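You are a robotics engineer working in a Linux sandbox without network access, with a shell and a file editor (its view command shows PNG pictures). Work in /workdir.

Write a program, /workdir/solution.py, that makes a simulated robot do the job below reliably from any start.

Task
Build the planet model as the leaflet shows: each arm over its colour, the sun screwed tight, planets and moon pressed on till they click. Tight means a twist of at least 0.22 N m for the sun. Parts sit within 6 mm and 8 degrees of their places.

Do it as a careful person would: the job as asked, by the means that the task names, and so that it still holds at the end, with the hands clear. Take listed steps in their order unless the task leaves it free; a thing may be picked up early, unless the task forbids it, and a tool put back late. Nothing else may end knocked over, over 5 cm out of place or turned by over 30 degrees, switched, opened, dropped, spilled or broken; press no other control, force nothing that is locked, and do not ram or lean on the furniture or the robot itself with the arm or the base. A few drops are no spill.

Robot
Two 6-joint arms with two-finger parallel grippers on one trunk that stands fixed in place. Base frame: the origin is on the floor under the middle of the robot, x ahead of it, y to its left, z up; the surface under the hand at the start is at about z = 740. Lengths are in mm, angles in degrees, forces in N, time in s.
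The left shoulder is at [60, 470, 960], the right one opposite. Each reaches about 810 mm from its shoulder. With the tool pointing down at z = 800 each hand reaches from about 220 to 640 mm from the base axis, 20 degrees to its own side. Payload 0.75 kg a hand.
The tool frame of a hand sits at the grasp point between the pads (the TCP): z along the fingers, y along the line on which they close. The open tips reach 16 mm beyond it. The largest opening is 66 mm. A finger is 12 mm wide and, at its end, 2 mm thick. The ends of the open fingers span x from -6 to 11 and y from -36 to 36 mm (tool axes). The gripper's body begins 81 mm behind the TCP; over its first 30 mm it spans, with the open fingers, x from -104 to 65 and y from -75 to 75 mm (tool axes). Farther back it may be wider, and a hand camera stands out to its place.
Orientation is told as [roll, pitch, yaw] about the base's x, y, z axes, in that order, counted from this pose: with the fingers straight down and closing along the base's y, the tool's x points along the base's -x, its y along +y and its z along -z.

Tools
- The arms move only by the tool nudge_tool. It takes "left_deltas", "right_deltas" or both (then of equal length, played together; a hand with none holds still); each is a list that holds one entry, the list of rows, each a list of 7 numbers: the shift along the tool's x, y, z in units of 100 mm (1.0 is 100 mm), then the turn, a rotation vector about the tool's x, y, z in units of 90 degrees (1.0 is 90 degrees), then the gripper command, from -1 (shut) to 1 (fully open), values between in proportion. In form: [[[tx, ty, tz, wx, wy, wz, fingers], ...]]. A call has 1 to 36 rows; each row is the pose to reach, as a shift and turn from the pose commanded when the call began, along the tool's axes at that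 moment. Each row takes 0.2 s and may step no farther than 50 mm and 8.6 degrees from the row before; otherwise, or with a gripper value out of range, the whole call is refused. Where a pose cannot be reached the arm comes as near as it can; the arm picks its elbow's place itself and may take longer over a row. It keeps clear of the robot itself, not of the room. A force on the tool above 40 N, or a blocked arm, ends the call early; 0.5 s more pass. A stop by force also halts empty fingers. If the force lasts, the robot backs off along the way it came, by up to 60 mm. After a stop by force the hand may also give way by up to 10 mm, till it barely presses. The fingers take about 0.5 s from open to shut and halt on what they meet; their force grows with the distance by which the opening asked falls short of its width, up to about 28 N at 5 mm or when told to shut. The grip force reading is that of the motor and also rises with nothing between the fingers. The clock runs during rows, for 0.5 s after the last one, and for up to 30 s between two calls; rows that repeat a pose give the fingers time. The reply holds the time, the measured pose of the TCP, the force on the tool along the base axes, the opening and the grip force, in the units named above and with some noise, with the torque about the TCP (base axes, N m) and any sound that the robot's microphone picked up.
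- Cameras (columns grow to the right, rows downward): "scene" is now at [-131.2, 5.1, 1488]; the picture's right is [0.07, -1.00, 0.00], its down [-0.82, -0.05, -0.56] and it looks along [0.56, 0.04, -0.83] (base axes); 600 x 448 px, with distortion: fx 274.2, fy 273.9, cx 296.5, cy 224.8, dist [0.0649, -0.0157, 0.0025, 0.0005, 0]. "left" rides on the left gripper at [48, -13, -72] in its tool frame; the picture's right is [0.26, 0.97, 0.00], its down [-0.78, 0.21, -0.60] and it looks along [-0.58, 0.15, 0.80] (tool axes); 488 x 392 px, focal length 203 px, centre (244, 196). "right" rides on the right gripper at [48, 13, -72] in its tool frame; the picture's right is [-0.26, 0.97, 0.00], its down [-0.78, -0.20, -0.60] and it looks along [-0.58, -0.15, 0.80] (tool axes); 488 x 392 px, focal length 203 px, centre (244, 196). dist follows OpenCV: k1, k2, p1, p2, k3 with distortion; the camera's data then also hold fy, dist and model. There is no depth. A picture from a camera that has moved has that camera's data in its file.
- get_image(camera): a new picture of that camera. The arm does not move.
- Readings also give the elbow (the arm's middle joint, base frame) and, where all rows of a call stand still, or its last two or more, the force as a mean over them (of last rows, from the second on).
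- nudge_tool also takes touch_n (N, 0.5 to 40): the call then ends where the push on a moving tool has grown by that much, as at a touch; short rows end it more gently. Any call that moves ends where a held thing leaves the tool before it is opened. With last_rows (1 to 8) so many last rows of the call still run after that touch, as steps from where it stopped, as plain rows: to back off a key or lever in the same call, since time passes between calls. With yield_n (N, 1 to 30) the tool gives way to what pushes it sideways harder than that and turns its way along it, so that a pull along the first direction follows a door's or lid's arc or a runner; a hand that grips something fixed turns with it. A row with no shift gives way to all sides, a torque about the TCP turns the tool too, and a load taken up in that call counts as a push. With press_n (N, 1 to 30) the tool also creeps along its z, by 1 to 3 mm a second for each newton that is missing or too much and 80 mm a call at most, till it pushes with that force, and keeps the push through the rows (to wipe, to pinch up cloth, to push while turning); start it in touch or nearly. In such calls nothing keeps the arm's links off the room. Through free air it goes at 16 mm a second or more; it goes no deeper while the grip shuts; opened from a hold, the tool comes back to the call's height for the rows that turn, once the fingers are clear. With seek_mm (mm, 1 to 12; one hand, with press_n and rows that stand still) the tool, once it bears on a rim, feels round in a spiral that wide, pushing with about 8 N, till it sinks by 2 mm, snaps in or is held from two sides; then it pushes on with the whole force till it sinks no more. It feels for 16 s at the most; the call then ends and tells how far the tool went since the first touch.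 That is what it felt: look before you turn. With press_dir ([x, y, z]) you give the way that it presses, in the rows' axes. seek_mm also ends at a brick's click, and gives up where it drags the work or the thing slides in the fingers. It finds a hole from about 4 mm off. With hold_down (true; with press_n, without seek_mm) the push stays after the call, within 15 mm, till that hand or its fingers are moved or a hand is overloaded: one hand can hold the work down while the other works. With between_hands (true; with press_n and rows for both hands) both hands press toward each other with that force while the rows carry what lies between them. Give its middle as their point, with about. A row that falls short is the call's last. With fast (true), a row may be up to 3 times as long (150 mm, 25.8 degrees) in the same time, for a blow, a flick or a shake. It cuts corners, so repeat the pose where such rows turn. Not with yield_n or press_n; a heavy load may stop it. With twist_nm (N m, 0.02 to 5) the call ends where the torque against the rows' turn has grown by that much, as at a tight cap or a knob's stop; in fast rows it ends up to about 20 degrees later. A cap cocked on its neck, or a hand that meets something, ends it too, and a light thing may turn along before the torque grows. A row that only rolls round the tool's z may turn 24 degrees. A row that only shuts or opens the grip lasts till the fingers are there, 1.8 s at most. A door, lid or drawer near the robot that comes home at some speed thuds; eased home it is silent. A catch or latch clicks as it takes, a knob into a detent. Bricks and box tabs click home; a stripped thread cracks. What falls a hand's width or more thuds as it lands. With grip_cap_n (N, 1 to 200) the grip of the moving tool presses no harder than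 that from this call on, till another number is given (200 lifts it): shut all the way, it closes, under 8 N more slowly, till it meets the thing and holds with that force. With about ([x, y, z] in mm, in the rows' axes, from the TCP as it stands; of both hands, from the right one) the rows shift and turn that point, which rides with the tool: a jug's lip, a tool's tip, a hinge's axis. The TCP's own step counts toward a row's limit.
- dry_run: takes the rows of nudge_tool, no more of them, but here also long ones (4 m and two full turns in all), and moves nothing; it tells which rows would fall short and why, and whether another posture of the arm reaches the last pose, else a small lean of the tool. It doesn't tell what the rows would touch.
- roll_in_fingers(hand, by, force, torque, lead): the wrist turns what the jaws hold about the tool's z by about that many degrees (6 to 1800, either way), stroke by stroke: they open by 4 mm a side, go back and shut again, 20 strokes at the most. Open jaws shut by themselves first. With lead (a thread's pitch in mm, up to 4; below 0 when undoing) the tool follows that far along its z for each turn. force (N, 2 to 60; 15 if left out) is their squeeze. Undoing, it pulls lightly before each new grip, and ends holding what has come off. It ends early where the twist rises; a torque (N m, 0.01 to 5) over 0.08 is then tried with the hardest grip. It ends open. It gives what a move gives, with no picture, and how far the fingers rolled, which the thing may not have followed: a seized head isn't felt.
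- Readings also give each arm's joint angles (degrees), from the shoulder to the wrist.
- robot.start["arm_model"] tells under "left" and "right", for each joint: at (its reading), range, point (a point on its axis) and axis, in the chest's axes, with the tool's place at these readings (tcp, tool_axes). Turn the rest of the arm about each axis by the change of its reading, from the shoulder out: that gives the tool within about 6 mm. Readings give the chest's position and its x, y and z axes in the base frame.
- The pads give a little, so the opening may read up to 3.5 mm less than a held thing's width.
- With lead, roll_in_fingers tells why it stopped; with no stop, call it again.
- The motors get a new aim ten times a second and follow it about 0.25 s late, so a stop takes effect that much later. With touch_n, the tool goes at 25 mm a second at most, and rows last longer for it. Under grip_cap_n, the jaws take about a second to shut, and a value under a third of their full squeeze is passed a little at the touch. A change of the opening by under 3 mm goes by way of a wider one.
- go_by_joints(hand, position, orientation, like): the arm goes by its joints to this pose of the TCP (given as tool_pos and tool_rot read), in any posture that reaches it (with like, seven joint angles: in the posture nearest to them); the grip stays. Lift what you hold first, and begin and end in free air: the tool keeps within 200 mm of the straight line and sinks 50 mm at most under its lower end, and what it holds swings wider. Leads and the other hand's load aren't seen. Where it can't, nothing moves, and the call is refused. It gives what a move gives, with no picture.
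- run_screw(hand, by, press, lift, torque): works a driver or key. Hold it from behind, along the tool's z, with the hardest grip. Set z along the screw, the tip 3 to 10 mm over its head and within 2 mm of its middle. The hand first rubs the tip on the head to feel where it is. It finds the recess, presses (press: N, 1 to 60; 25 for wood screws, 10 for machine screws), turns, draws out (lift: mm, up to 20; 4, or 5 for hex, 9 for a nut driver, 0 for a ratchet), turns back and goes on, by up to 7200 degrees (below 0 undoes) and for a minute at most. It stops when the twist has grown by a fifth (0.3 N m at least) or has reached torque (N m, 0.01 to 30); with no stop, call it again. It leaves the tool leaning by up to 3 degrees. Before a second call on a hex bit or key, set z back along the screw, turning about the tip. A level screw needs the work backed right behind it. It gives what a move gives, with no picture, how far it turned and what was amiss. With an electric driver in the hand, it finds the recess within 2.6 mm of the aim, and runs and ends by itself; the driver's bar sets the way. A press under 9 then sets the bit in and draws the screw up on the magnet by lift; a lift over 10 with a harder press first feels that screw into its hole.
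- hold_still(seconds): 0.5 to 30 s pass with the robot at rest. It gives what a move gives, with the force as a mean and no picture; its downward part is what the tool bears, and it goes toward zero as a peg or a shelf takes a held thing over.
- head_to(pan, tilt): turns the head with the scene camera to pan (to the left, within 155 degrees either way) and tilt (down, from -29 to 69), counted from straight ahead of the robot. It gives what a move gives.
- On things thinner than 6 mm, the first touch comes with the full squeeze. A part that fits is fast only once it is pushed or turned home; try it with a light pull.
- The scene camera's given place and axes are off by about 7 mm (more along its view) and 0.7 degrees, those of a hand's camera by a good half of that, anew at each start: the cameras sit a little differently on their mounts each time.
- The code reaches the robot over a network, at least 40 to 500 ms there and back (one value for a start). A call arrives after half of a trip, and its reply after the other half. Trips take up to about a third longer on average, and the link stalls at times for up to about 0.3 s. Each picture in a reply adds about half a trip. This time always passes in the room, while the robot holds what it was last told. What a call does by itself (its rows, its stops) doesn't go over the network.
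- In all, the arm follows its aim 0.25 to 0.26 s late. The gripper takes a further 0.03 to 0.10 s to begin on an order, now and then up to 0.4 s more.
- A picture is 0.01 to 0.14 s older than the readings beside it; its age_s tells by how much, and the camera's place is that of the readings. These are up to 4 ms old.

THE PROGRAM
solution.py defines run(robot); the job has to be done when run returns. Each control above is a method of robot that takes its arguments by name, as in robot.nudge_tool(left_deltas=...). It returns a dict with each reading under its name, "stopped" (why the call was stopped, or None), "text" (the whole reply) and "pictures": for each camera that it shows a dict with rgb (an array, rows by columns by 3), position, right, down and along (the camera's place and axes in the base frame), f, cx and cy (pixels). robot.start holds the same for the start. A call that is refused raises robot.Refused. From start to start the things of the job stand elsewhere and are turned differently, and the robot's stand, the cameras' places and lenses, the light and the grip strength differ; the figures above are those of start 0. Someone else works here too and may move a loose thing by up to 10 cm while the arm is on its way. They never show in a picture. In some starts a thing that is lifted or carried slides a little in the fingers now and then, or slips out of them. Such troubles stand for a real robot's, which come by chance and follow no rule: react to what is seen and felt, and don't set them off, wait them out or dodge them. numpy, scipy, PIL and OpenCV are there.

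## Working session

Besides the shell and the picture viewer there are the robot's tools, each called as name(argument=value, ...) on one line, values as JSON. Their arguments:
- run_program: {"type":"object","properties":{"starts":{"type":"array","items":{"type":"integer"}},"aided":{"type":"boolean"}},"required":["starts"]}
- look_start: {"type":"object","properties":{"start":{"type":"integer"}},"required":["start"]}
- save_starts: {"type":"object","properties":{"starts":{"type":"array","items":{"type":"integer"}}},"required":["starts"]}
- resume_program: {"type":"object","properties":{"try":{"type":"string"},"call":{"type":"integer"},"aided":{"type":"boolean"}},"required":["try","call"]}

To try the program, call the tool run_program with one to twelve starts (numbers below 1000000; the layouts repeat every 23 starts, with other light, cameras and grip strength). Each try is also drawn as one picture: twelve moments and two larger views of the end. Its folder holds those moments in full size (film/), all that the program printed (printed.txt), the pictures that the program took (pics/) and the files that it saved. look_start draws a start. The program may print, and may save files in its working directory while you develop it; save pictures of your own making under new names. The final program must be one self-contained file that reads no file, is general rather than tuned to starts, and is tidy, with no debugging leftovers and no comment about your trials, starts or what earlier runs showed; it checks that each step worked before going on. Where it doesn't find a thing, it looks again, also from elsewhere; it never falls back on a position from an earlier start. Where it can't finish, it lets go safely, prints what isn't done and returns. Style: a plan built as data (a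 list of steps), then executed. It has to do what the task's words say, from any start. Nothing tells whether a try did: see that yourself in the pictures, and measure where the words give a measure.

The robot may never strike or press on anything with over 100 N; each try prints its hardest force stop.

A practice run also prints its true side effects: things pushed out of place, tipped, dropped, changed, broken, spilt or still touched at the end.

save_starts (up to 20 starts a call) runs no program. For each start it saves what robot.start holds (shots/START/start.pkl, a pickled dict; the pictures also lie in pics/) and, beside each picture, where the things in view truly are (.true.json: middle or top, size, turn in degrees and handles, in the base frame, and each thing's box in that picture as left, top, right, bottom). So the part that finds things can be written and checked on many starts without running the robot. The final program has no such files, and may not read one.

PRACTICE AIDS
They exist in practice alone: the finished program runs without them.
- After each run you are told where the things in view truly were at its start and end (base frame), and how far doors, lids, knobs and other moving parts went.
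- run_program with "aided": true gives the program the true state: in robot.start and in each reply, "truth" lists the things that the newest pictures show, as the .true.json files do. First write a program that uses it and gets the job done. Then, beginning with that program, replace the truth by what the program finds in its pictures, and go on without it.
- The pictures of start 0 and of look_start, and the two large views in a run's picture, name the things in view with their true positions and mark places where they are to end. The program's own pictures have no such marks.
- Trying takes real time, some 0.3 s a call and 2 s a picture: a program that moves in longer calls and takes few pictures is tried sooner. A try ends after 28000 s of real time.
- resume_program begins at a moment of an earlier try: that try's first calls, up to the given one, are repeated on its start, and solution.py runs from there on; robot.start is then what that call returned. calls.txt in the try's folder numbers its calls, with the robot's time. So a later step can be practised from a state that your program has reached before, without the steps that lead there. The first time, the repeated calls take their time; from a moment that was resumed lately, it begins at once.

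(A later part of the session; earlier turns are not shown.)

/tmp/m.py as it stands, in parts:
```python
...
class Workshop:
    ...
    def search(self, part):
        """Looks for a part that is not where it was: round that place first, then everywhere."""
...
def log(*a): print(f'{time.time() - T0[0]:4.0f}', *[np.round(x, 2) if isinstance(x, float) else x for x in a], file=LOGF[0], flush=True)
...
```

View /workdir/runs/041_start237/film.png

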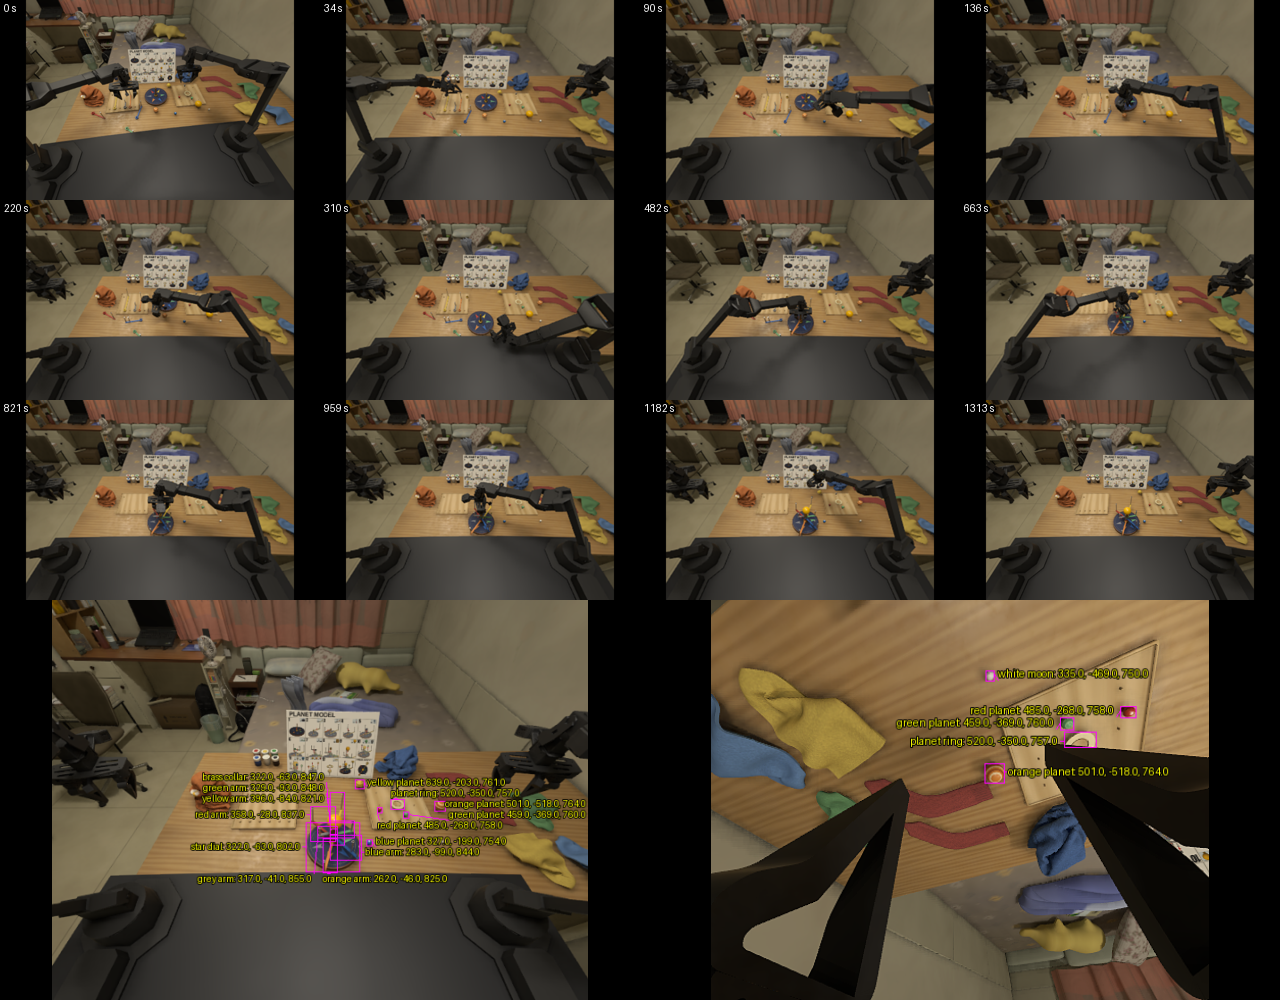

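```bash
cd /workdir; grep -n "dial \|calibrated\|slid\|site" runs/041_start237/log.txt | cut -c1-150 | head -40; echo; awk '/CHECKPOINT step 10/{f=1} f' runs/041_start233/log.txt | grep -v "   dip\|twist\|lower\|stroke" | cut -c1-170 | head -120
```

```text
1: 146 dial again [-0. -0.  0.] -0.02
2: 148 calibrated 18 [0.4 0.5 0.6 0.7] [524.1 -72.5 760.5] -90.61
20: 247 site [325.  -20.  760.5] 2.41
49: 357 slide right 1.0 [ 40.  61.  38.   2.  73. -20.] [60. 40. 80. -1. 52.  0.]
50: 361   dial 137 [-0.2  0.5  0. ] -0.11
52: 369   slid 9.8 [-3.4  0.8  0.8] [10.2  5.3 -1. ]
53: 374   dial 137 [-0.4 -1.1  0. ] 0.13
54: 440 calibrated 32 [0.6 0.7 0.7 0.9] [321.6 -19.9 760.7] -90.61
64: 465   dial 136 [0.1 0.5 0. ] -0.02
87: 512   dial 95 [-0.  -0.4  0. ] 0.01
111: 562   dial 100 [-0.1 -0.1  0. ] 0.03
133: 606   dial 85 [-0.1  0.4  0. ] -0.02
151: 645   dial 78 [0.5 0.2 0. ] 0.05
172: 689   dial 72 [-0.7 -0.1  0. ] -0.18
195: 735   dial 59 [ 0.2 -0.1  0. ] 0.13
218: 791   dial 63 [ 0.1 -0.2  0. ] -0.02

1483 CHECKPOINT step 10 call 644
1483 plan green planet right 1.5 [ 27.  35. 101.  19.  37. -63.] [62. 46. 50. -2. 69. 10.] lean 15
1489   seen [ 0.   0.2 -0.1] [0. 0.] 0.82 
1495   grip 18.4 [ 3.2 -0.1  9. ] [3.3 0.1 8.7] [-1.3  0.4  6.9]
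1499   held [ 0.1 -0.   0.1] [-0.  -0.5 -0. ] 0.7 
1504   held [ 0.  -0.   0.1] [ 0.1 -0.  -0. ] 0.7 
1504   dial 0 [-38. -70.  -0.] -5.0
1506   held [0. 0. 0.] [ 0.  -0.2 -0. ] 0.7 
1506   dial 0 [-42. -70.  -0.] -5.0
1507   pin [0.1 0.  0. ] 0.57 
1530    peck [0. 0.] [ 1.1 -0.5 -8.4] [5.1 9.2 1.7] True 
1536   after [-0.1  0.1 -0.2] [0. 0. 0.] 0.74 
1536 CHECKPOINT step 11 call 675
1536 plan grey planet right 1.4 [21. 51. 67. -7. 58. 55.] [60. 26. 84. -0. 62.  7.] lean 8
1543   seen [-0.5 -0.   0.9] [0. 0.] 0.66 
1548   grip 11.1 [ 2.5 -0.4 11.2] [ 2.  -0.5 10.8] [1.6 0.5 4.6]
1552   held [ 0.4 -0.1  1.3] [ 0.  -7.3 -0. ] 0.48 
1558   held [ 0.  -0.5 -0.1] [0.1 1.2 0. ] 0.42 
1558   dial 61 [-0.5 -0.7  0. ] 0.44
1560   held [-0.1 -0.1 -0.1] [-0.  1.  0.] 0.46 
1560   dial 51 [-0.1  0.3  0. ] 0.05
1560   pin [ 0.  -1.5  0. ] 0.3 
1577    peck [0. 0.] [ 1.1  0.5 -9.8] [1.1 1.9 1.8] False 
1580   held [ 0.   0.1 -0. ] [-0.   1.2 -0. ] 0.48 
1591      push [ 1.  -0.1 -3.4] [-0.1  1.4 14. ] False
1593      push [ 1.  -0.1 -3.4] [ 0.7  2.1 13.8] False
1593    peck [-1.  0.] [ 1.  -0.1 -3.4] [ 0.7  2.1 13.8] False 
1596   held [-0.  -0.1 -0.1] [ 0.   0.6 -0. ] 0.48 
1607      push [ 0.4  0.3 -4.5] [-0.4  2.6  3.3] False
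1610      push [ 0.3  0.3 -6.8] [1.3 3.8 3. ] False
1613      push [ -0.5  -0.6 -10.4] [0.1 0.4 4.4] False
1613    peck [1.2 0. ] [ -0.5  -0.6 -10.4] [0.1 0.4 4.4] False 
1616   held [-0.3  0.3 -0.1] [-0.  -1.3  0. ] 0.42 
1632    peck [ 0.  -1.5] [  0.8   1.1 -10.2] [1.6 3.7 8. ] False 
1636   held [0. 0. 0.] [ 0.  -0.7 -0. ] 0.5 
1647      push [-0.2  0.2 -3.3] [-0.5  0.8 12. ] False
1650      push [-0.2  0.2 -3.4] [-1.1 -0.4  9.9] False
1650    peck [0.  1.5] [-0.2  0.2 -3.4] [-1.1 -0.4  9.9] False 
1653   held [ 0.1 -0.2  0. ] [ 0.1 -0.1 -0. ] 0.46 
1669      push [-0.1  0.5 -3.3] [-1.  -2.3  8.4] False
1672      push [-0.   0.4 -3.4] [-1.4 -1.1 12.7] False
1672    peck [-1.8 -0.8] [-0.   0.4 -3.4] [-1.4 -1.1 12.7] False 
1675   held [0.1 0.1 0. ] [-0.   0.4  0. ] 0.42 
1686    peck [1.5 1.2] [ -0.5  -0.9 -10.3] [0.  2.1 4.8] False 
1689   held [-0. -0. -0.] [ 0.  -0.3 -0. ] 0.5 
1689 TROUBLE the grey planet does not go on call 757 
1694   held [-0.   0.1  0. ] [ 0.  -1.4 -0. ] 0.48 
1703   held [0.1 0.1 0.1] [ 0.  -0.5 -0. ] 0.48 
1712   down [-0.7 -1.2 -1.9] [ 1.7  0.  -0.8] [-1.1  0.   6. ]
1715 plan grey planet right 1.4 [ -5.  32. 105.  -4.  36.  19.] [60. 26. 85. -0. 62.  7.] lean 8
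1722   seen [-0.6  2.1 -1.3] [-6.2  0. ] 0.57 
1729   grip 11.4 [ 1.3 -0.2 10.2] [ 1.2 -0.1 10.1] [-0.4  0.7  7.2]
1733   held [-0.1  0.   1.4] [-0.  -7.6 -0. ] 0.46 
1738   held [ 0.1 -0.2 -0. ] [-0.   1.3  0. ] 0.44 
1738   dial 59 [ 0. -0.  0.] 0.0
1741   held [-0.2 -0.1 -0.2] [-0.   1.1  0. ] 0.44 
1741   dial 51 [ 0.1 -0.   0. ] -0.01
1741   pin [ 0.2 -1.4  0. ] 0.3 
1754      push [ 0.  -0.4 -3.6] [ 0.7  1.6 13.7] False
1757      push [ 0.1 -0.3 -3.5] [ 0.7  3.3 12.5] False
1757    peck [0. 0.] [ 0.1 -0.3 -3.5] [ 0.7  3.3 12.5] False 
1760   held [-0.1  0.1 -0.1] [-0.   0.8  0. ] 0.44 
1771      push [ 0.9  0.7 -3.7] [ 0.9  1.  15.6] False
1773      push [ 0.9  0.8 -3.6] [ 1.7  1.2 15.2] False
1773    peck [-1.  0.] [ 0.9  0.8 -3.6] [ 1.7  1.2 15.2] False 
1777   held [-0. -0. -0.] [-0.   0.6 -0. ] 0.46 
1795    peck [1.2 0. ] [ 0.5  0.8 -9.9] [-0.7  1.2  1. ] False 
1799   held [-0.1  0.1 -0. ] [-0.   0.3 -0. ] 0.48 
1816      push [-0.1  0.  -3.5] [-1.3  0.1 12. ] False
1820      push [-0.1  0.  -3.6] [-1.1 -1.5 10.1] False
1820    peck [ 0.  -1.5] [-0.1  0.  -3.6] [-1.1 -1.5 10.1] False 
1825   held [-0.  0. -0.] [-0.   0.1 -0. ] 0.48 
1839      push [ 1.2 -0.7 -5.9] [1.9 2.  2.9] False
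1843      push [ 0.8 -1.1 -8.9] [1.  1.2 0.8] False
1847      push [  0.7  -1.4 -10.4] [1.5 2.6 3.7] False
1847    peck [0.  1.5] [  0.7  -1.4 -10.4] [1.5 2.6 3.7] False 
1852   held [-0.2  0.1 -0.1] [ 0.  -1.3 -0. ] 0.42 
1871      push [ 0.5  0.6 -3.7] [ 1.2  1.4 15.2] False
1874      push [ 0.5  0.6 -3.8] [ 2.2  3.1 17.6] False
1874    peck [-1.8 -0.8] [ 0.5  0.6 -3.8] [ 2.2  3.1 17.6] False 
1879   held [ 0.1 -0.1  0. ] [ 0.  -0.5 -0. ] 0.46 
1896    peck [1.5 1.2] [ -0.1  -0.2 -10.4] [ 0.1  0.6 10. ] False 
1900   held [ 0.  -0.1  0. ] [ 0.  -0.6 -0. ] 0.44 
1900 TROUBLE the grey planet does not go on call 852 
1905   held [0.  0.3 0.1] [ 0.  -1.5 -0. ] 0.43 
1917   held [ 0.1 -0.1  0.1] [ 0.  -0.8 -0. ] 0.42 
1927   down [-0.5  0.5 -2.6] [ 1.7  0.  -1. ] [-0.2 -0.3  6.6]
1931 plan grey planet right 1.4 [ -4.  33. 105.  -7.  37.  37.] [60. 26. 85. -0. 62.  7.] lean 8
1936   seen [-0.5  1.4 -1.7] [-21.2   0. ] 0.53 
1941   grip 11.5 [ 2.2 -0.5 11.2] [ 2.  -0.8 10.4] [0.4 0.2 7.9]
1946   held [0.1 0.  0.1] [ 0.1 -1.4 -0. ] 0.5 
1952   held [0.2 0.  0.2] [ 0.1 -1.3 -0. ] 0.46 
1952   dial 66 [-0.1 -0.   0. ] -0.05
1955   held [-0.2  0.  -0.1] [ 0.  -0.4 -0. ] 0.5 
1955   dial 61 [0.3 0.5 0. ] 0.14
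1955   pin [ 0.6 -1.8  0. ] 0.38 
1974    peck [0. 0.] [ 1.3 -0.1 -9.8] [0.8 2.1 8.6] False 
1978   held [ 0.  -0.2  0. ] [ 0.  -0.3 -0. ] 0.4 
1997      push [ 0.1 -0.1 -2.9] [-1.  -1.   9.5] False
2000      push [ 0.1 -0.1 -2.8] [-0.1  0.6 12.4] False
2000    peck [-1.  0.] [ 0.1 -0.1 -2.8] [-0.1  0.6 12.4] False 
2003   held [-0.1 -0.1 -0.1] [ 0.   0.1 -0. ] 0.38 
2018    peck [1.2 0. ] [ 0.5 -0.5 -9.7] [0.3 1.8 7.7] False 
2022   held [-0. -0. -0.] [-0.   0.2  0. ] 0.41 
2035      push [ 0.7 -0.3 -2.8] [-2.2 -3.4  8.1] False
2039      push [ 0.7 -0.3 -2.8] [-0.4 -4.1  7.4] False
2039    peck [ 0.  -1.5] [ 0.7 -0.3 -2.8] [-0.4 -4.1  7.4] False 
2042   held [0.  0.1 0. ] [ 0.  0. -0.] 0.3 
2054      push [-0.8 -0.8 -2.7] [-1.6 -1.8  6.6] False
2057      push [-0.8 -0.9 -2.7] [-0.7 -1.2  9.1] False
2057    peck [0.  1.5] [-0.8 -0.9 -2.7] [-0.7 -1.2  9.1] False 
2061   held [-0. -0.  0.] [-0.  -0.1 -0. ] 0.44 
2075      push [ 0.2  0.1 -2.7] [-0.6  1.   9.9] False
2079      push [ 0.3  0.1 -2.7] [ 0.3  2.2 13.3] False
2079    peck [-1.8 -0.8] [ 0.3  0.1 -2.7] [ 0.3  2.2 13.3] False 
2083   held [-0.   0.1 -0. ] [-0.   0.3  0. ] 0.27 
2096    peck [1.5 1.2] [ 0.2 -1.  -9.6] [-0.2  1.5  6.2] False 
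2100   held [0.  0.1 0. ] [-0. -0.  0.] 0.42 
2100 TROUBLE the grey planet does not go on call 944 
2105   held [ 0.3 -0.1  0.2] [ 0. -1. -0.] 0.42 
```

```bash
cd /workdir; grep -n "found\|missed\|TROUBLE\|plan white\|plan grey p\|CHECKPOINT step [0-2] " runs/041_start233/log.txt | cut -c1-150 | head -70; ls runs/041_start233 | head -40; cat t38.py; cat rp.py | head -60
```

```text
3: 185 found red arm [433.6 330.6 747.2] [0.2 0. ] 0.9 
4: 185 found yellow arm [433.7 370.5 748. ] [0.2 0. ] 0.89 
5: 185 found orange arm [286.1 384.5 741.6] [-55.5   0. ] 0.89 
6: 185 found grey arm [678.9 293.4 739.8] [51.4  0. ] 0.89 
7: 185 found blue arm [582.9 205.  745.9] [-173.2    0. ] 0.88 
8: 185 found green arm [369.9 487.9 740.7] [82.5  0. ] 0.84 
9: 260 found brass collar [676.3 194.  739.7] [0. 0.] 0.87 
10: 260 found sun [ 474.9 -388.3  780.3] [0. 0.] 0.86 
11: 260 found yellow planet [ 340.5 -216.8  764.3] [0. 0.] 0.85 
12: 260 found planet ring [ 520.  -248.4  754.8] [0. 0.] 0.83 
13: 260 found green planet [ 457.9 -230.5  763.6] [0. 0.] 0.82 
14: 260 found blue planet [ 607.1 -232.2  763.4] [0. 0.] 0.81 
15: 260 found red planet [ 612.4 -184.1  761.5] [0. 0.] 0.81 
16: 260 found white moon [ 575.7 -395.4  746.6] [-2.6 82. ] 0.7 
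17: 260 found orange planet [641.3   4.1 758.1] [-7.2 60.4] 0.67 
18: 260 found grey planet [ 581.4 -290.6  759.2] [0. 0.] 0.58 
19: 261 CHECKPOINT step 0 call 77
21: 263 CHECKPOINT step 1 call 77
28: 393 TROUBLE the dial has moved while it was looked at call 124 
30: 468 TROUBLE the dial is not at its site call 160 
37: 558 CHECKPOINT step 2 call 206
175: 889 TROUBLE the left arm stopped early (stopped in row 9 (left hand): the held thing left the tool; the commanded pose is now the measured one) c
176: 901 missed brass collar 
177: 903 missed brass collar 
178: 906 missed brass collar 
179: 908 missed brass collar 
180: 911 missed brass collar 
181: 914 found brass collar [655.7 308.7 749.5] [-66.8  89.9] 0.83 
357:1536 plan grey planet right 1.4 [21. 51. 67. -7. 58. 55.] [60. 26. 84. -0. 62.  7.] lean 8
435:1689 TROUBLE the grey planet does not go on call 757 
444:1715 plan grey planet right 1.4 [ -5.  32. 105.  -4.  36.  19.] [60. 26. 85. -0. 62.  7.] lean 8
522:1900 TROUBLE the grey planet does not go on call 852 
531:1931 plan grey planet right 1.4 [ -4.  33. 105.  -7.  37.  37.] [60. 26. 85. -0. 62.  7.] lean 8
606:2100 TROUBLE the grey planet does not go on call 944 
615:2134 plan grey planet right 1.4 [ -5.  33. 105.  -7.  37.  37.] [60. 26. 84. -0. 62.  7.] lean 8
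693:2344 TROUBLE the grey planet does not go on call 1039 
701:2381 plan grey planet right 1.4 [ -5.  32. 105.  -4.  36.  19.] [60. 26. 85. -0. 62.  7.] lean 8
777:2600 TROUBLE the grey planet does not go on call 1131 
calls.txt
ck_206.pkl
ck_237.pkl
ck_264.pkl
ck_294.pkl
ck_324.pkl
ck_354.pkl
ck_386.pkl
ck_493.pkl
ck_644.pkl
ck_675.pkl
ck_77.pkl
film
film.png
log.txt
pics
printed.txt
rec00.pkl
rec01.pkl
solution.py
from rp import *
import sys
L=load(sys.argv[1]);ims=[]
for i in map(int,sys.argv[2:]):
    for c,p in L[i][2]['pictures'].items():
        im=cv2.resize(p['rgb'][...,::-1],(732,588),interpolation=cv2.INTER_CUBIC);cv2.putText(im,f'{i} {c}',(4,16),0,.6,(255,255,255),2);ims.append(im)
sheet(ims,2,'v/a.png')
# replays a run through the current code, collecting what keep() is given
from ds import *
import io,contextlib
def replay_run(run,stop=None,quiet=True):
    kept=[];m.keep=lambda *a:kept.append(a)
    R=Replay(run,stop)
    class W:
        start=R.start;Refused=R.Refused
        def __getattr__(s,n):
            def call(**kw):
                r=getattr(R,n)(**kw);m.TRUTH.update({t['name']:t for t in r.get('truth') or []});return r
            return call
    with contextlib.redirect_stdout(io.StringIO()) if quiet else contextlib.nullcontext():
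        try: m.run(W())
        except (End,Trouble) as e: print('ended',repr(e),R.n)
    return kept
def drawn(v,part,poses,scale=1):
    im=v.raw[...,::-1].copy();im=cv2.resize(im,None,fx=scale,fy=scale,interpolation=cv2.INTER_CUBIC)
    for pose,c in zip(poses,((255,255,0),(255,0,255))):
        o=outline(v,part,pose)
        for u in v.project(pose(o[0])) if len(o[0]) else []: cv2.circle(im,tuple((((u+.5)*scale-.5)*8).astype(int).tolist()),7,c,-1,cv2.LINE_AA,3)
    return im
def from_ck(run,ck):
    "builder restored at a checkpoint, and the later calls' views"
    b=restore(None,glob.glob(f'/workdir/runs/{run}*/ck_{ck}.pkl')[0]);L=load(run);V={};arms={a.side:a for a in b.arms};T={}
    for i,(n,kw,r) in enumerate(L):
        if isinstance(r,str): continue
        T={**T,**things(r)}
        if n!='get_image':
            for a in b.arms: a.reply=r
        elif kw['camera']!='scene' and i>ck:
            a=arms[kw['camera']];pic=r['pictures'][a.side];V[i]=View(pic,a);V[i].T=T
    return b,V,L
```

```bash
cd /workdir; python3 - <<'E'
import glob,re,collections
W=collections.defaultdict(list)
for f in sorted(glob.glob('runs/03[3-9]_*/log.txt')+glob.glob('runs/041_*/log.txt')):
    name=None
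    for l in open(f):
        m=re.search(r' plan (\w+(?: \w+)?) (left|right)',l)
        if m: name=m.group(1)
        m=re.search(r'   grip ([\d.]+)',l)
        if m: W[name].append(float(m.group(1)))
for k,v in W.items(): print(k,len(v),sorted(collections.Counter(round(x*2)/2 for x in v).items()))
print(sorted(W['grey planet']));print(sorted(W['white moon']))
E
grep -h "found grey planet\|found white moon" runs/03[6-9]_*/log.txt runs/041*/log.txt | awk '{print $3, $NF=="" ? $(NF-1) : $NF}' | sort | awk '{a[$1]=a[$1]" "$2} END{for(k in a) print k, a[k]}'; cat ds.py | head -70
```

```text
grey arm 78 [(20.5, 3), (21.0, 54), (21.5, 18), (22.0, 3)]
blue arm 84 [(20.5, 4), (21.0, 70), (21.5, 10)]
yellow arm 65 [(20.5, 3), (21.0, 57), (21.5, 5)]
orange arm 71 [(20.5, 9), (21.0, 55), (21.5, 7)]
red arm 67 [(20.5, 1), (21.0, 62), (21.5, 4)]
green arm 75 [(20.5, 2), (21.0, 59), (21.5, 13), (24.0, 1)]
brass collar 73 [(0.0, 1), (19.5, 20), (20.0, 12), (20.5, 26), (21.0, 13), (21.5, 1)]
sun 67 [(0.0, 1), (50.0, 18), (50.5, 48)]
green planet 73 [(0.0, 2), (18.0, 40), (18.5, 31)]
grey planet 82 [(0.0, 1), (11.0, 2), (11.5, 3), (13.0, 40), (13.5, 36)]
white moon 66 [(11.0, 39), (11.5, 25), (12.0, 2)]
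blue planet 78 [(19.0, 47), (19.5, 31)]
yellow planet 66 [(0.0, 1), (37.5, 1), (38.0, 14), (38.5, 43), (39.0, 6), (54.0, 1)]
orange planet 131 [(0.0, 1), (35.5, 1), (36.0, 1), (37.0, 1), (38.0, 56), (38.5, 71)]
red planet 90 [(0.0, 1), (15.0, 49), (15.5, 40)]
planet ring 129 [(11.0, 1), (54.5, 6), (55.0, 67), (55.5, 25), (56.0, 13), (56.5, 9), (57.0, 8)]
[0.2, 11.1, 11.1, 11.3, 11.4, 11.5, 12.8, 12.8, 13.0, 13.0, 13.1, 13.1, 13.1, 13.1, 13.1, 13.1, 13.1, 13.1, 13.1, 13.1, 13.1, 13.1, 13.1, 13.1, 13.2, 13.2, 13.2, 13.2, 13.2, 13.2, 13.2, 13.2, 13.2, 13.2, 13.2, 13.2, 13.2, 13.2, 13.2, 13.2, 13.2, 13.2, 13.2, 13.2, 13.2, 13.2, 13.3, 13.3, 13.3, 13.3, 13.3, 13.3, 13.3, 13.3, 13.3, 13.3, 13.3, 13.3, 13.3, 13.3, 13.3, 13.3, 13.4, 13.4, 13.4, 13.4, 13.4, 13.4, 13.4, 13.4, 13.4, 13.4, 13.4, 13.5, 13.5, 13.5, 13.5, 13.5, 13.5, 13.6, 13.6, 13.6]
[10.8, 10.8, 10.9, 10.9, 10.9, 10.9, 11.0, 11.0, 11.0, 11.0, 11.0, 11.1, 11.1, 11.1, 11.1, 11.1, 11.1, 11.1, 11.1, 11.1, 11.1, 11.1, 11.1, 11.1, 11.1, 11.1, 11.1, 11.2, 11.2, 11.2, 11.2, 11.2, 11.2, 11.2, 11.2, 11.2, 11.2, 11.2, 11.2, 11.3, 11.3, 11.3, 11.3, 11.3, 11.3, 11.3, 11.3, 11.3, 11.3, 11.3, 11.3, 11.3, 11.4, 11.4, 11.4, 11.4, 11.4, 11.5, 11.5, 11.5, 11.5, 11.5, 11.6, 11.7, 11.8, 11.8]
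grey  0.58 0.66 0.66 0.69 0.71 0.72 0.72 0.73 0.73 0.73 0.74 0.74 0.75 0.75 0.76 0.76 0.76 0.76 0.76 0.77 0.78 0.78 0.78 0.79 0.8 0.8 0.8 0.81 0.82 0.82 0.82 0.82 0.82 0.83 0.83 0.84 0.84 0.85 0.85 0.86 0.87
white  0.61 0.62 0.62 0.63 0.64 0.64 0.65 0.66 0.67 0.68 0.69 0.7 0.7 0.71 0.71 0.72 0.72 0.73 0.74 0.75 0.75 0.75 0.76 0.76 0.77 0.77 0.77 0.79 0.79 0.79 0.79 0.79 0.8 0.8 0.8 0.8 0.8 0.8 0.81 0.81 0.83 0.86
# cached calibrated datasets
import sys,time,pickle,os;sys.path[:0]=['/tmp','dev'];import m;from m import *;from replay import *
np.set_printoptions(precision=2,suppress=True,linewidth=200)
RUNS=['012_start3','012_start10','012_start18','014_start24','014_start29','014_start34','014_start42']
def data(run):
    L=load(run)
    class Rb: start=L[0][2]
    arms={s:Arm(Rb,s) for s in('left','right')};T={};V=[]
    for n,kw,r in L[1:]:
        if isinstance(r,str): continue
        for k,t in things(r).items(): T.setdefault(k,t)
        if n=='nudge_tool':
            for a in arms.values(): a.reply=r
        for c,pic in r['pictures'].items():
            if c=='scene': scene=View(pic)
            else: a=arms[c];V.append(View(pic,a))
    t=T['star dial'];dial=Pose([*t['centre'][:2],760.5],rot_z(rad(t['yaw'])));f=f'/workdir/v/cal_{run}.pkl'
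    if not os.path.exists(f):
        S=[]
        for v in V[:34]:
            d,sc=spot_dial(v,dial.p,70,dial.yaw+rad([-12,-8,-4,0,4,8,12]));d,k=fit_dial(v,d,False)
            if k>100:S.append((v,v.pose.inverse()@d,0))
        (d,),g=calibrate(list(arms.values()),S,[dial])
        pickle.dump(([(a.offset,a.mount.p,a.mount.R,a.base.p,a.base.R) for a in arms.values()],d.p,d.R),open(f,'wb'))
    A,p,R=pickle.load(open(f,'rb'));d=Pose(p,R)
    for a,(o,mp,mR,bp,bR) in zip(arms.values(),A): a.offset=o;a.mount=Pose(mp,mR);a.base=Pose(bp,bR)
    for v in V:v.locate()
    return scene,V,d,T,arms,d.p-dial.p
def crop(v,centre,size_mm,out=240,draw=()):
    "view re-aimed at a point, with world z up"
    z=unit(centre-v.pose.p);x=unit(np.cross(z,EZ));y=np.cross(z,x)
    g=(np.mgrid[:out,:out][::-1].transpose(1,2,0)/out-.5)*size_mm
    im=v.colours(v.project(centre+g[...,:1]*x+g[...,1:]*y),cv2.INTER_CUBIC).clip(0,255).astype('u1')[...,::-1].copy()
    D=norm(centre-v.pose.p)
    for pts in draw:
        r=pts-v.pose.p;uv=(np.c_[r@x,r@y]/(r@z)[:,None]*D/size_mm+.5)*out
        cv2.polylines(im,[(cv2.convexHull(uv.astype('f4'))*16).astype('i4')],True,(255,255,0),1,cv2.LINE_AA,4)
    return im
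def sheet(ims,cols,f):
    ims=list(ims)
    while len(ims)%cols: ims.append(ims[0]*0)
    cv2.imwrite(f,np.vstack([np.hstack(ims[i:i+cols]) for i in range(0,len(ims),cols)]))

def shown(v,part,pose,size=None,out=200,label=''):
    c=pose(np.array([0,0,6.]) if part.kind in('arm','collar') else np.zeros(3));size=size or part.radius*2+25
    im=crop(v,c,size,out);z=unit(c-v.pose.p);x=unit(np.cross(z,EZ));y=np.cross(z,x);D=norm(c-v.pose.p)
    o=outline(v,part,pose)
    if len(o[0]):
        r=pose(o[0])-v.pose.p;uv=(np.c_[r@x,r@y]/(r@z)[:,None]*D/size+.5)*out
        for u in uv: cv2.circle(im,tuple((u*8).astype(int).tolist()),6,(255,255,0),-1,cv2.LINE_AA,3)
    cv2.putText(im,label,(2,12),0,.4,(255,255,255),1,cv2.LINE_AA);return im
```

```bash
cd /workdir; for f in runs/03[6-9]_*/log.txt runs/041*/log.txt; do awk '/plan sun/{f=1} f&&/  dial /{printf "%s ", $3; exit}' $f; done; echo; for f in runs/03[6-9]_*/log.txt runs/041*/log.txt; do awk '/ stroke /{f=1} f&&/  after /{print; exit}' $f; done | sed 's/.*after \(\[[^]]*\]\).*/\1/' | tr '\n' ' '; echo; grep -v "twist\|stroke" runs/041_start236/log.txt | grep -B14 -A10 "TROUBLE the left arm" | cut -c1-170; echo; awk '/plan yellow planet/{f=1} f' runs/041_start236/log.txt | grep -v "   dip\|lower" | head -62 | cut -c1-150
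```

```text
47 73 64 70 53 55 52 61 70 63 65 68 58 72 74 68 63 64 66 61 51 45 70 65 65 51 64 57 45 60 52 67 65 55 69 55 67 58 63 69 
[ 1.1 -0.5  0.4] [ 0.1 -1.2  0.4] [ 0.5 -2.   0.3] [ 0.  -0.8  0.3] [ 0.4 -1.   0.4] [ 0.9 -1.8  0.3] [-0.4 -1.1  0.3] [ 0.4 -1.7  0.2] [ 0.9 -2.7  0.3] [ 2.7 -4.8  0.2] [ 0.  -1.5  0.3] [ 0.  -0.8  0.4] [ 0.9 -1.8  0.4] [ 1.4 -2.5  0.2] [ 0.5 -1.   0.3] [ 1.7 -3.4  0.2] [-0.1 -1.8  0.3] [ 0.3 -1.1  0.3] [ 0.6 -3.2  0.2] [ 0.2 -1.7  0.3] [ 1.9 -2.5  0.3] [ 0.6 -1.6  0.4] [ 0.  -1.9  0.2] [ 0.5 -1.1  0.4] [ 0.2 -1.2  0.5] [ 0.2 -2.8  0.3] [-0.5 -1.8  0.4] [ 0.9 -1.1  0.4] [ 0.1 -0.9  0.3] [-0.1 -1.4  0.3] [ 0.4 -1.1  0.3] [-0.3 -1.8  0.3] [ 1.6 -3.8  0.1] [ 0.3 -3.1  0.3] [ 0.1 -0.3  0.3] [ 0.2 -2.1  0.3] [ 0.4 -1.2  0.4] [ 0.6 -1.1  0.4] [ 6.8 -8.3 -0. ] [-0.1 -1.7  0.4] 
 668    dip [-0.5 -0.4 -0.7]
 669      lower 13.61 [ 0.3 -0.2  2.2] False
 670      lower 10.91 [ 1.1 -1.4  1.5] False
 672      lower 7.72 [0.5 0.3 0.6] False
 674      lower 5.87 [-0.4 -1.2  1.4] False
 675      lower 3.57 [0.5 0.3 1.5] False
 677      lower -0.39 [ 2.7 -2.7  1.4] False
 677    peck [0. 0.] [ -0.5   0.1 -10.4] [ 2.7 -2.7  1.4] False 
 679   seat [0.  0.3 0.2] [ 1.5 -4.8  4.6] 21.2
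 684   after [-0.1  0.1  0.3] [ 0.  -0.   0.2] 0.66 
 684 CHECKPOINT step 7 call 328
 684 plan grey arm left 3.3 [-52.  19. 133.  -0.  28.  31.] [-60.  42.  67.  -0.  71.  -0.] lean 0
 689   seen [-0.9  0.2 -1. ] [66.6  0. ] 0.65 
 691    dip [ 2.3 -0.1  0.6]
 692 TROUBLE the left arm stopped early (out of reach) call 335 
 695 plan grey arm left 3.4 [-47.  19. 133. -16.  29. 110.] [-58.  39.  73.  -7.  65.  65.] lean 8
 709   seen [ 0.   0.1 -0.4] [67.1  0. ] 0.86 
 711    dip [ 3.  -2.5  1.8]
 713    dip [ 0.1 -1.  -0. ]
 713   grip 21.0 [ 3.1  1.2 19.9] [ 3.2  1.1 19.5] [ 0.8 -0.5  6.4]
 717   held [-0.6  0.1  0.8] [ 0.  -2.  -0.6] 0.79 
 723   held [0.2 0.  0.1] [-0.   0.3  0.5] 0.76 
 723   dial 68 [-0.2  0.   0. ] 0.02
 726    dip [2.1 0.  4.9]
 728    dip [ 1.7 -0.7  0.4]

1540 plan yellow planet right 1.0 [  7.  25. 117.  11.  34. -62.] [46. 41. 58. -2. 74. 16.] lean 8
1546   seen [-0.7 -0.6 -0.2] [0. 0.] 0.79 
1553   grip 37.6 [ 1.9 -0.6  8.3] [ 1.8 -0.6  7.7] [1.2 1.  5.7]
1557   held [-0.2  0.   0. ] [-0.   0.3 -0. ] 0.79 
1562   held [0.1 0.1 0.2] [-0.   0.5  0. ] 0.77 
1562   dial 39 [ 0.7 -0.5  0. ] 0.26
1564   held [-0. -0.  0.] [-0.   0.2  0. ] 0.79 
1564   dial 38 [ 0.2 -0.3  0. ] 0.09
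1564   pin [-0.9 -0.2  0. ] 0.64 
1588      push [ 0.9  0.7 -1.2] [-2.2 -2.4  8.1] False
1590      push [ 1.2  0.3 -1.3] [-1.9 -1.   8.7] False
1590    peck [0. 0.] [ 1.2  0.3 -1.3] [-1.9 -1.   8.7] False 
1593   held [-0. -0.  0.] [-0.   0.2  0. ] 0.77 
1608      push [ 0.7 -2.2 -3.5] [2.9 3.  1.9] False
1611      push [ 0.7 -2.3 -5. ] [0.5 1.4 1.8] False
1615      push [ 0.7 -2.5 -6.9] [1.4 2.4 3. ] False
1615    peck [-1.  0.] [ 0.7 -2.5 -6.9] [1.4 2.4 3. ] False 
1618   held [ 0. -0.  0.] [-0.  -0.1 -0. ] 0.79 
1629      push [ 1.4 -0.6 -1.1] [ 2.5  1.8 10.6] False
1632      push [ 1.3 -0.7 -1.1] [ 1.1  0.5 10.9] False
1632    peck [1.2 0. ] [ 1.3 -0.7 -1.1] [ 1.1  0.5 10.9] False 
1635   held [-0.  0.  0.] [ 0. -0. -0.] 0.79 
1647      push [ 1.3  0.1 -1.1] [-1.4 -1.3  5.7] False
1650      push [ 1.3 -0.2 -1.3] [ 4.8  3.7 13. ] False
1650    peck [ 0.  -1.5] [ 1.3 -0.2 -1.3] [ 4.8  3.7 13. ] False 
1653   held [-0. -0.  0.] [-0. -0.  0.] 0.77 
1677      push [-0.4  0.6 -7.7] [-3.5 -2.   3.2] False
1680      push [-0.3  0.4 -7.7] [-2.4  0.   5.1] False
1683      push [-0.6  0.2 -8. ] [0.7 2.4 8.4] False
1683    peck [0.  1.5] [-0.6  0.2 -8. ] [0.7 2.4 8.4] False 
1687   held [-0.  0.  0.] [ 0.  -0.1 -0. ] 0.79 
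1706      push [ 0.5 -1.5 -0.7] [-1.3 -0.8  3.7] False
1706    peck [-1.8 -0.8] [ 0.5 -1.5 -0.7] [-1.3 -0.8  3.7] False 
1709   held [-0.  0.  0.] [ 0.   0.2 -0. ] 0.79 
1725      push [-0.3  0.2 -7.9] [-2.8 -1.5  6.4] False
1728      push [-0.2 -0.  -7.9] [-3.2 -1.9  6.8] False
1731      push [-0.1 -0.2 -8. ] [-2.8 -1.8  8.6] False
1731    peck [1.5 1.2] [-0.1 -0.2 -8. ] [-2.8 -1.8  8.6] False 
1735   held [-0. -0.  0.] [-0. -0.  0.] 0.77 
1735 TROUBLE the yellow planet does not go on call 831 
1739   held [-0.  0. -0.] [-0.  -0.4  0. ] 0.77 
1746   held [-0.1  0.2  0. ] [-0.   0.2 -0. ] 0.77 
1757   down [-0.5 -0.4 -1.2] [ 1.4  0.2 -0.8] [ 1.1 -1.   7.3]
1760 plan yellow planet right 0.9 [-10.  29. 110.   9.  37. -55.] [45. 41. 57. -2. 74. 15.] lean 8
1765   seen [-0.1  1.5 -1.2] [-22.3   0. ] 0.85 
1770   grip 0.1 [ 2.1 -0.3  8.9] [ 1.9 -0.2  8.3] [ 1.5 -0.2  1.3]
1774 plan yellow planet right 0.9 [-10.  29. 110.   9.  37. -55.] [45. 41. 57. -2. 74. 15.] lean 8
1776 missed yellow planet 
1776   seen [0. 0. 0.] [-22.3   0. ] 0.0 
1778 missed yellow planet 
1781 missed yellow planet 
1783 missed yellow planet 
1785 missed yellow planet 
1787 missed yellow planet 
1790 found yellow planet [ 373.5 -546.5  756.1] [143. 121.] 0.65 
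1793 plan yellow planet right 18.4 [-20.  35. 106.  11.  65. -10.] [ -27.   36.  113.   64.   50. -122.] lean 98
1801   seen [-0.2  0.4  1.3] [36.9 56. ] 0.91 
1801 plan yellow planet right 4.4 [ -4.  19. 135. -45.  22.  39.] [  8.  48.  85. -30.  83. -31.] lean 45
1809   seen [-0.1 -0.5 -0.7] [38.1 56.1] 0.81 
1820   grip 38.5 [ 2.3 -0.9  9.6] [ 1.8 -0.9  9.2] [-1.2 -1.   3.7]
1826   held [-0.1  0.  -0.1] [-0.1  0.5  0.6] 0.79 
1832   held [-0.1  0.1 -0. ] [ 0.  0. -0.] 0.77 
```

```bash
cd /workdir; python3 - <<'E'
import glob,re,collections
S=collections.defaultdict(list);N=collections.Counter();P=collections.defaultdict(list)
for f in sorted(glob.glob('runs/03[5-9]_*/log.txt')+glob.glob('runs/041_*/log.txt')):
    name=None;push=[]
    for l in open(f):
        m=re.search(r' plan (\w+(?: \w+)?) (left|right)',l)
        if m: name=m.group(1)
        if not name or not('planet' in name or 'moon' in name): continue
        b=[list(map(float,x.split())) for x in re.findall(r'\[([^\]]*)\]',l) if re.fullmatch(r'[-\d. e]*',x)]
        if '   push ' in l: push.append((b[0][2],b[1][2]))
        if '  peck ' in l:
            ok='True' in l
            if ok: S[name].append((len(push),b[1][2],b[2][2]))
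            elif -9.3<b[1][2]<-5.5: print(f[5:17],name,b[0],push,b[1],b[2][2])
            N[name,ok]+=1;push=[]
import numpy as np
for k,v in S.items():
    v=np.array(v);print(k,'ok',N[k,True],'miss',N[k,False],'pushes',np.bincount(v[:,0].astype(int)),'depth',np.percentile(v[:,1],[0,10,50,90,100]).round(1),'force',np.percentile(v[:,2],[0,10,50,90,100]).round(1))
E
```

```text
036_start200 green planet [0.0, 0.0] [(-9.1, 1.6)] [-0.9, -0.6, -9.1] 1.6
036_start205 orange planet [0.0, 0.0] [(-8.7, 10.1), (-8.7, 11.8), (-8.8, 14.9)] [1.2, -0.3, -8.8] 14.9
036_start205 orange planet [-1.0, 0.0] [(-8.7, 14.6), (-8.7, 13.1), (-8.7, 17.5)] [0.8, -0.2, -8.7] 17.5
036_start205 orange planet [1.2, 0.0] [(-8.8, 14.5), (-8.9, 14.4), (-8.8, 18.2)] [1.5, 0.2, -8.8] 18.2
036_start205 orange planet [0.0, -1.5] [(-8.5, 12.1), (-8.6, 16.3), (-8.6, 19.8)] [1.8, 0.9, -8.6] 19.8
036_start205 orange planet [0.0, 1.5] [(-8.7, 15.2), (-8.8, 17.9), (-8.7, 16.8)] [3.7, 1.3, -8.7] 16.8
036_start205 orange planet [-1.8, -0.8] [(-8.7, 16.6), (-8.8, 13.4), (-8.8, 12.6)] [1.7, -0.2, -8.8] 12.6
036_start205 orange planet [1.5, 1.2] [(-8.9, 10.5), (-9.0, 14.1)] [1.8, 0.0, -9.0] 14.1
036_start208 blue planet [0.0, 1.5] [(-1.6, 5.9), (-7.2, 6.1), (-7.4, 11.2)] [-3.4, -0.5, -7.4] 11.2
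036_start208 blue planet [1.5, 1.2] [(-4.5, 3.3), (-6.9, 4.6), (-7.2, 8.0)] [-2.8, -0.3, -7.2] 8.0
038_start221 red planet [-1.0, 0.0] [(-9.2, 9.8)] [-1.6, 0.6, -9.2] 9.8
038_start221 red planet [0.0, -1.5] [(-8.9, 9.9), (-9.1, 15.1)] [-1.2, -0.9, -9.1] 15.1
038_start221 red planet [0.0, 1.5] [(-9.0, 12.0), (-9.0, 12.3), (-9.1, 15.3)] [-2.1, 0.9, -9.1] 15.3
038_start221 red planet [-1.8, -0.8] [(-9.0, 11.7)] [-0.7, 0.8, -9.0] 11.7
041_start236 yellow planet [-1.0, 0.0] [(-3.5, 1.9), (-5.0, 1.8), (-6.9, 3.0)] [0.7, -2.5, -6.9] 3.0
041_start236 yellow planet [0.0, 1.5] [(-7.7, 3.2), (-7.7, 5.1), (-8.0, 8.4)] [-0.6, 0.2, -8.0] 8.4
041_start236 yellow planet [1.5, 1.2] [(-7.9, 6.4), (-7.9, 6.8), (-8.0, 8.6)] [-0.1, -0.2, -8.0] 8.6
green planet ok 46 miss 5 pushes [45  0  0  1] depth [-9.5 -8.8 -8.2 -7.8 -7.2] force [-2.4  0.   4.5 12.  13.5]
grey planet ok 45 miss 37 pushes [45] depth [-8.9 -8.5 -8.1 -7.5 -7. ] force [-3.3 -1.9  2.6 10.3 12.1]
white moon ok 44 miss 2 pushes [44] depth [-8.1 -8.1 -7.5 -7.1 -6.6] force [-3.4 -0.1  8.7 11.1 14.2]
blue planet ok 44 miss 8 pushes [42  0  0  2] depth [-8.6 -8.2 -7.7 -7.1 -6.6] force [-3.4  1.   8.5 12.  13.3]
yellow planet ok 44 miss 15 pushes [43  0  1] depth [-8.5 -8.2 -7.6 -7.2 -6.9] force [-4.  -0.7  4.6 12.1 16.6]
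orange planet ok 44 miss 19 pushes [40  0  2  2] depth [-9.3 -9.  -8.  -7.3 -6.7] force [-2.2  0.2  4.1 11.6 14.5]
red planet ok 44 miss 17 pushes [44] depth [-8.3 -8.1 -7.5 -7.  -6.9] force [-5.6 -2.4  1.2 11.3 14.5]
```

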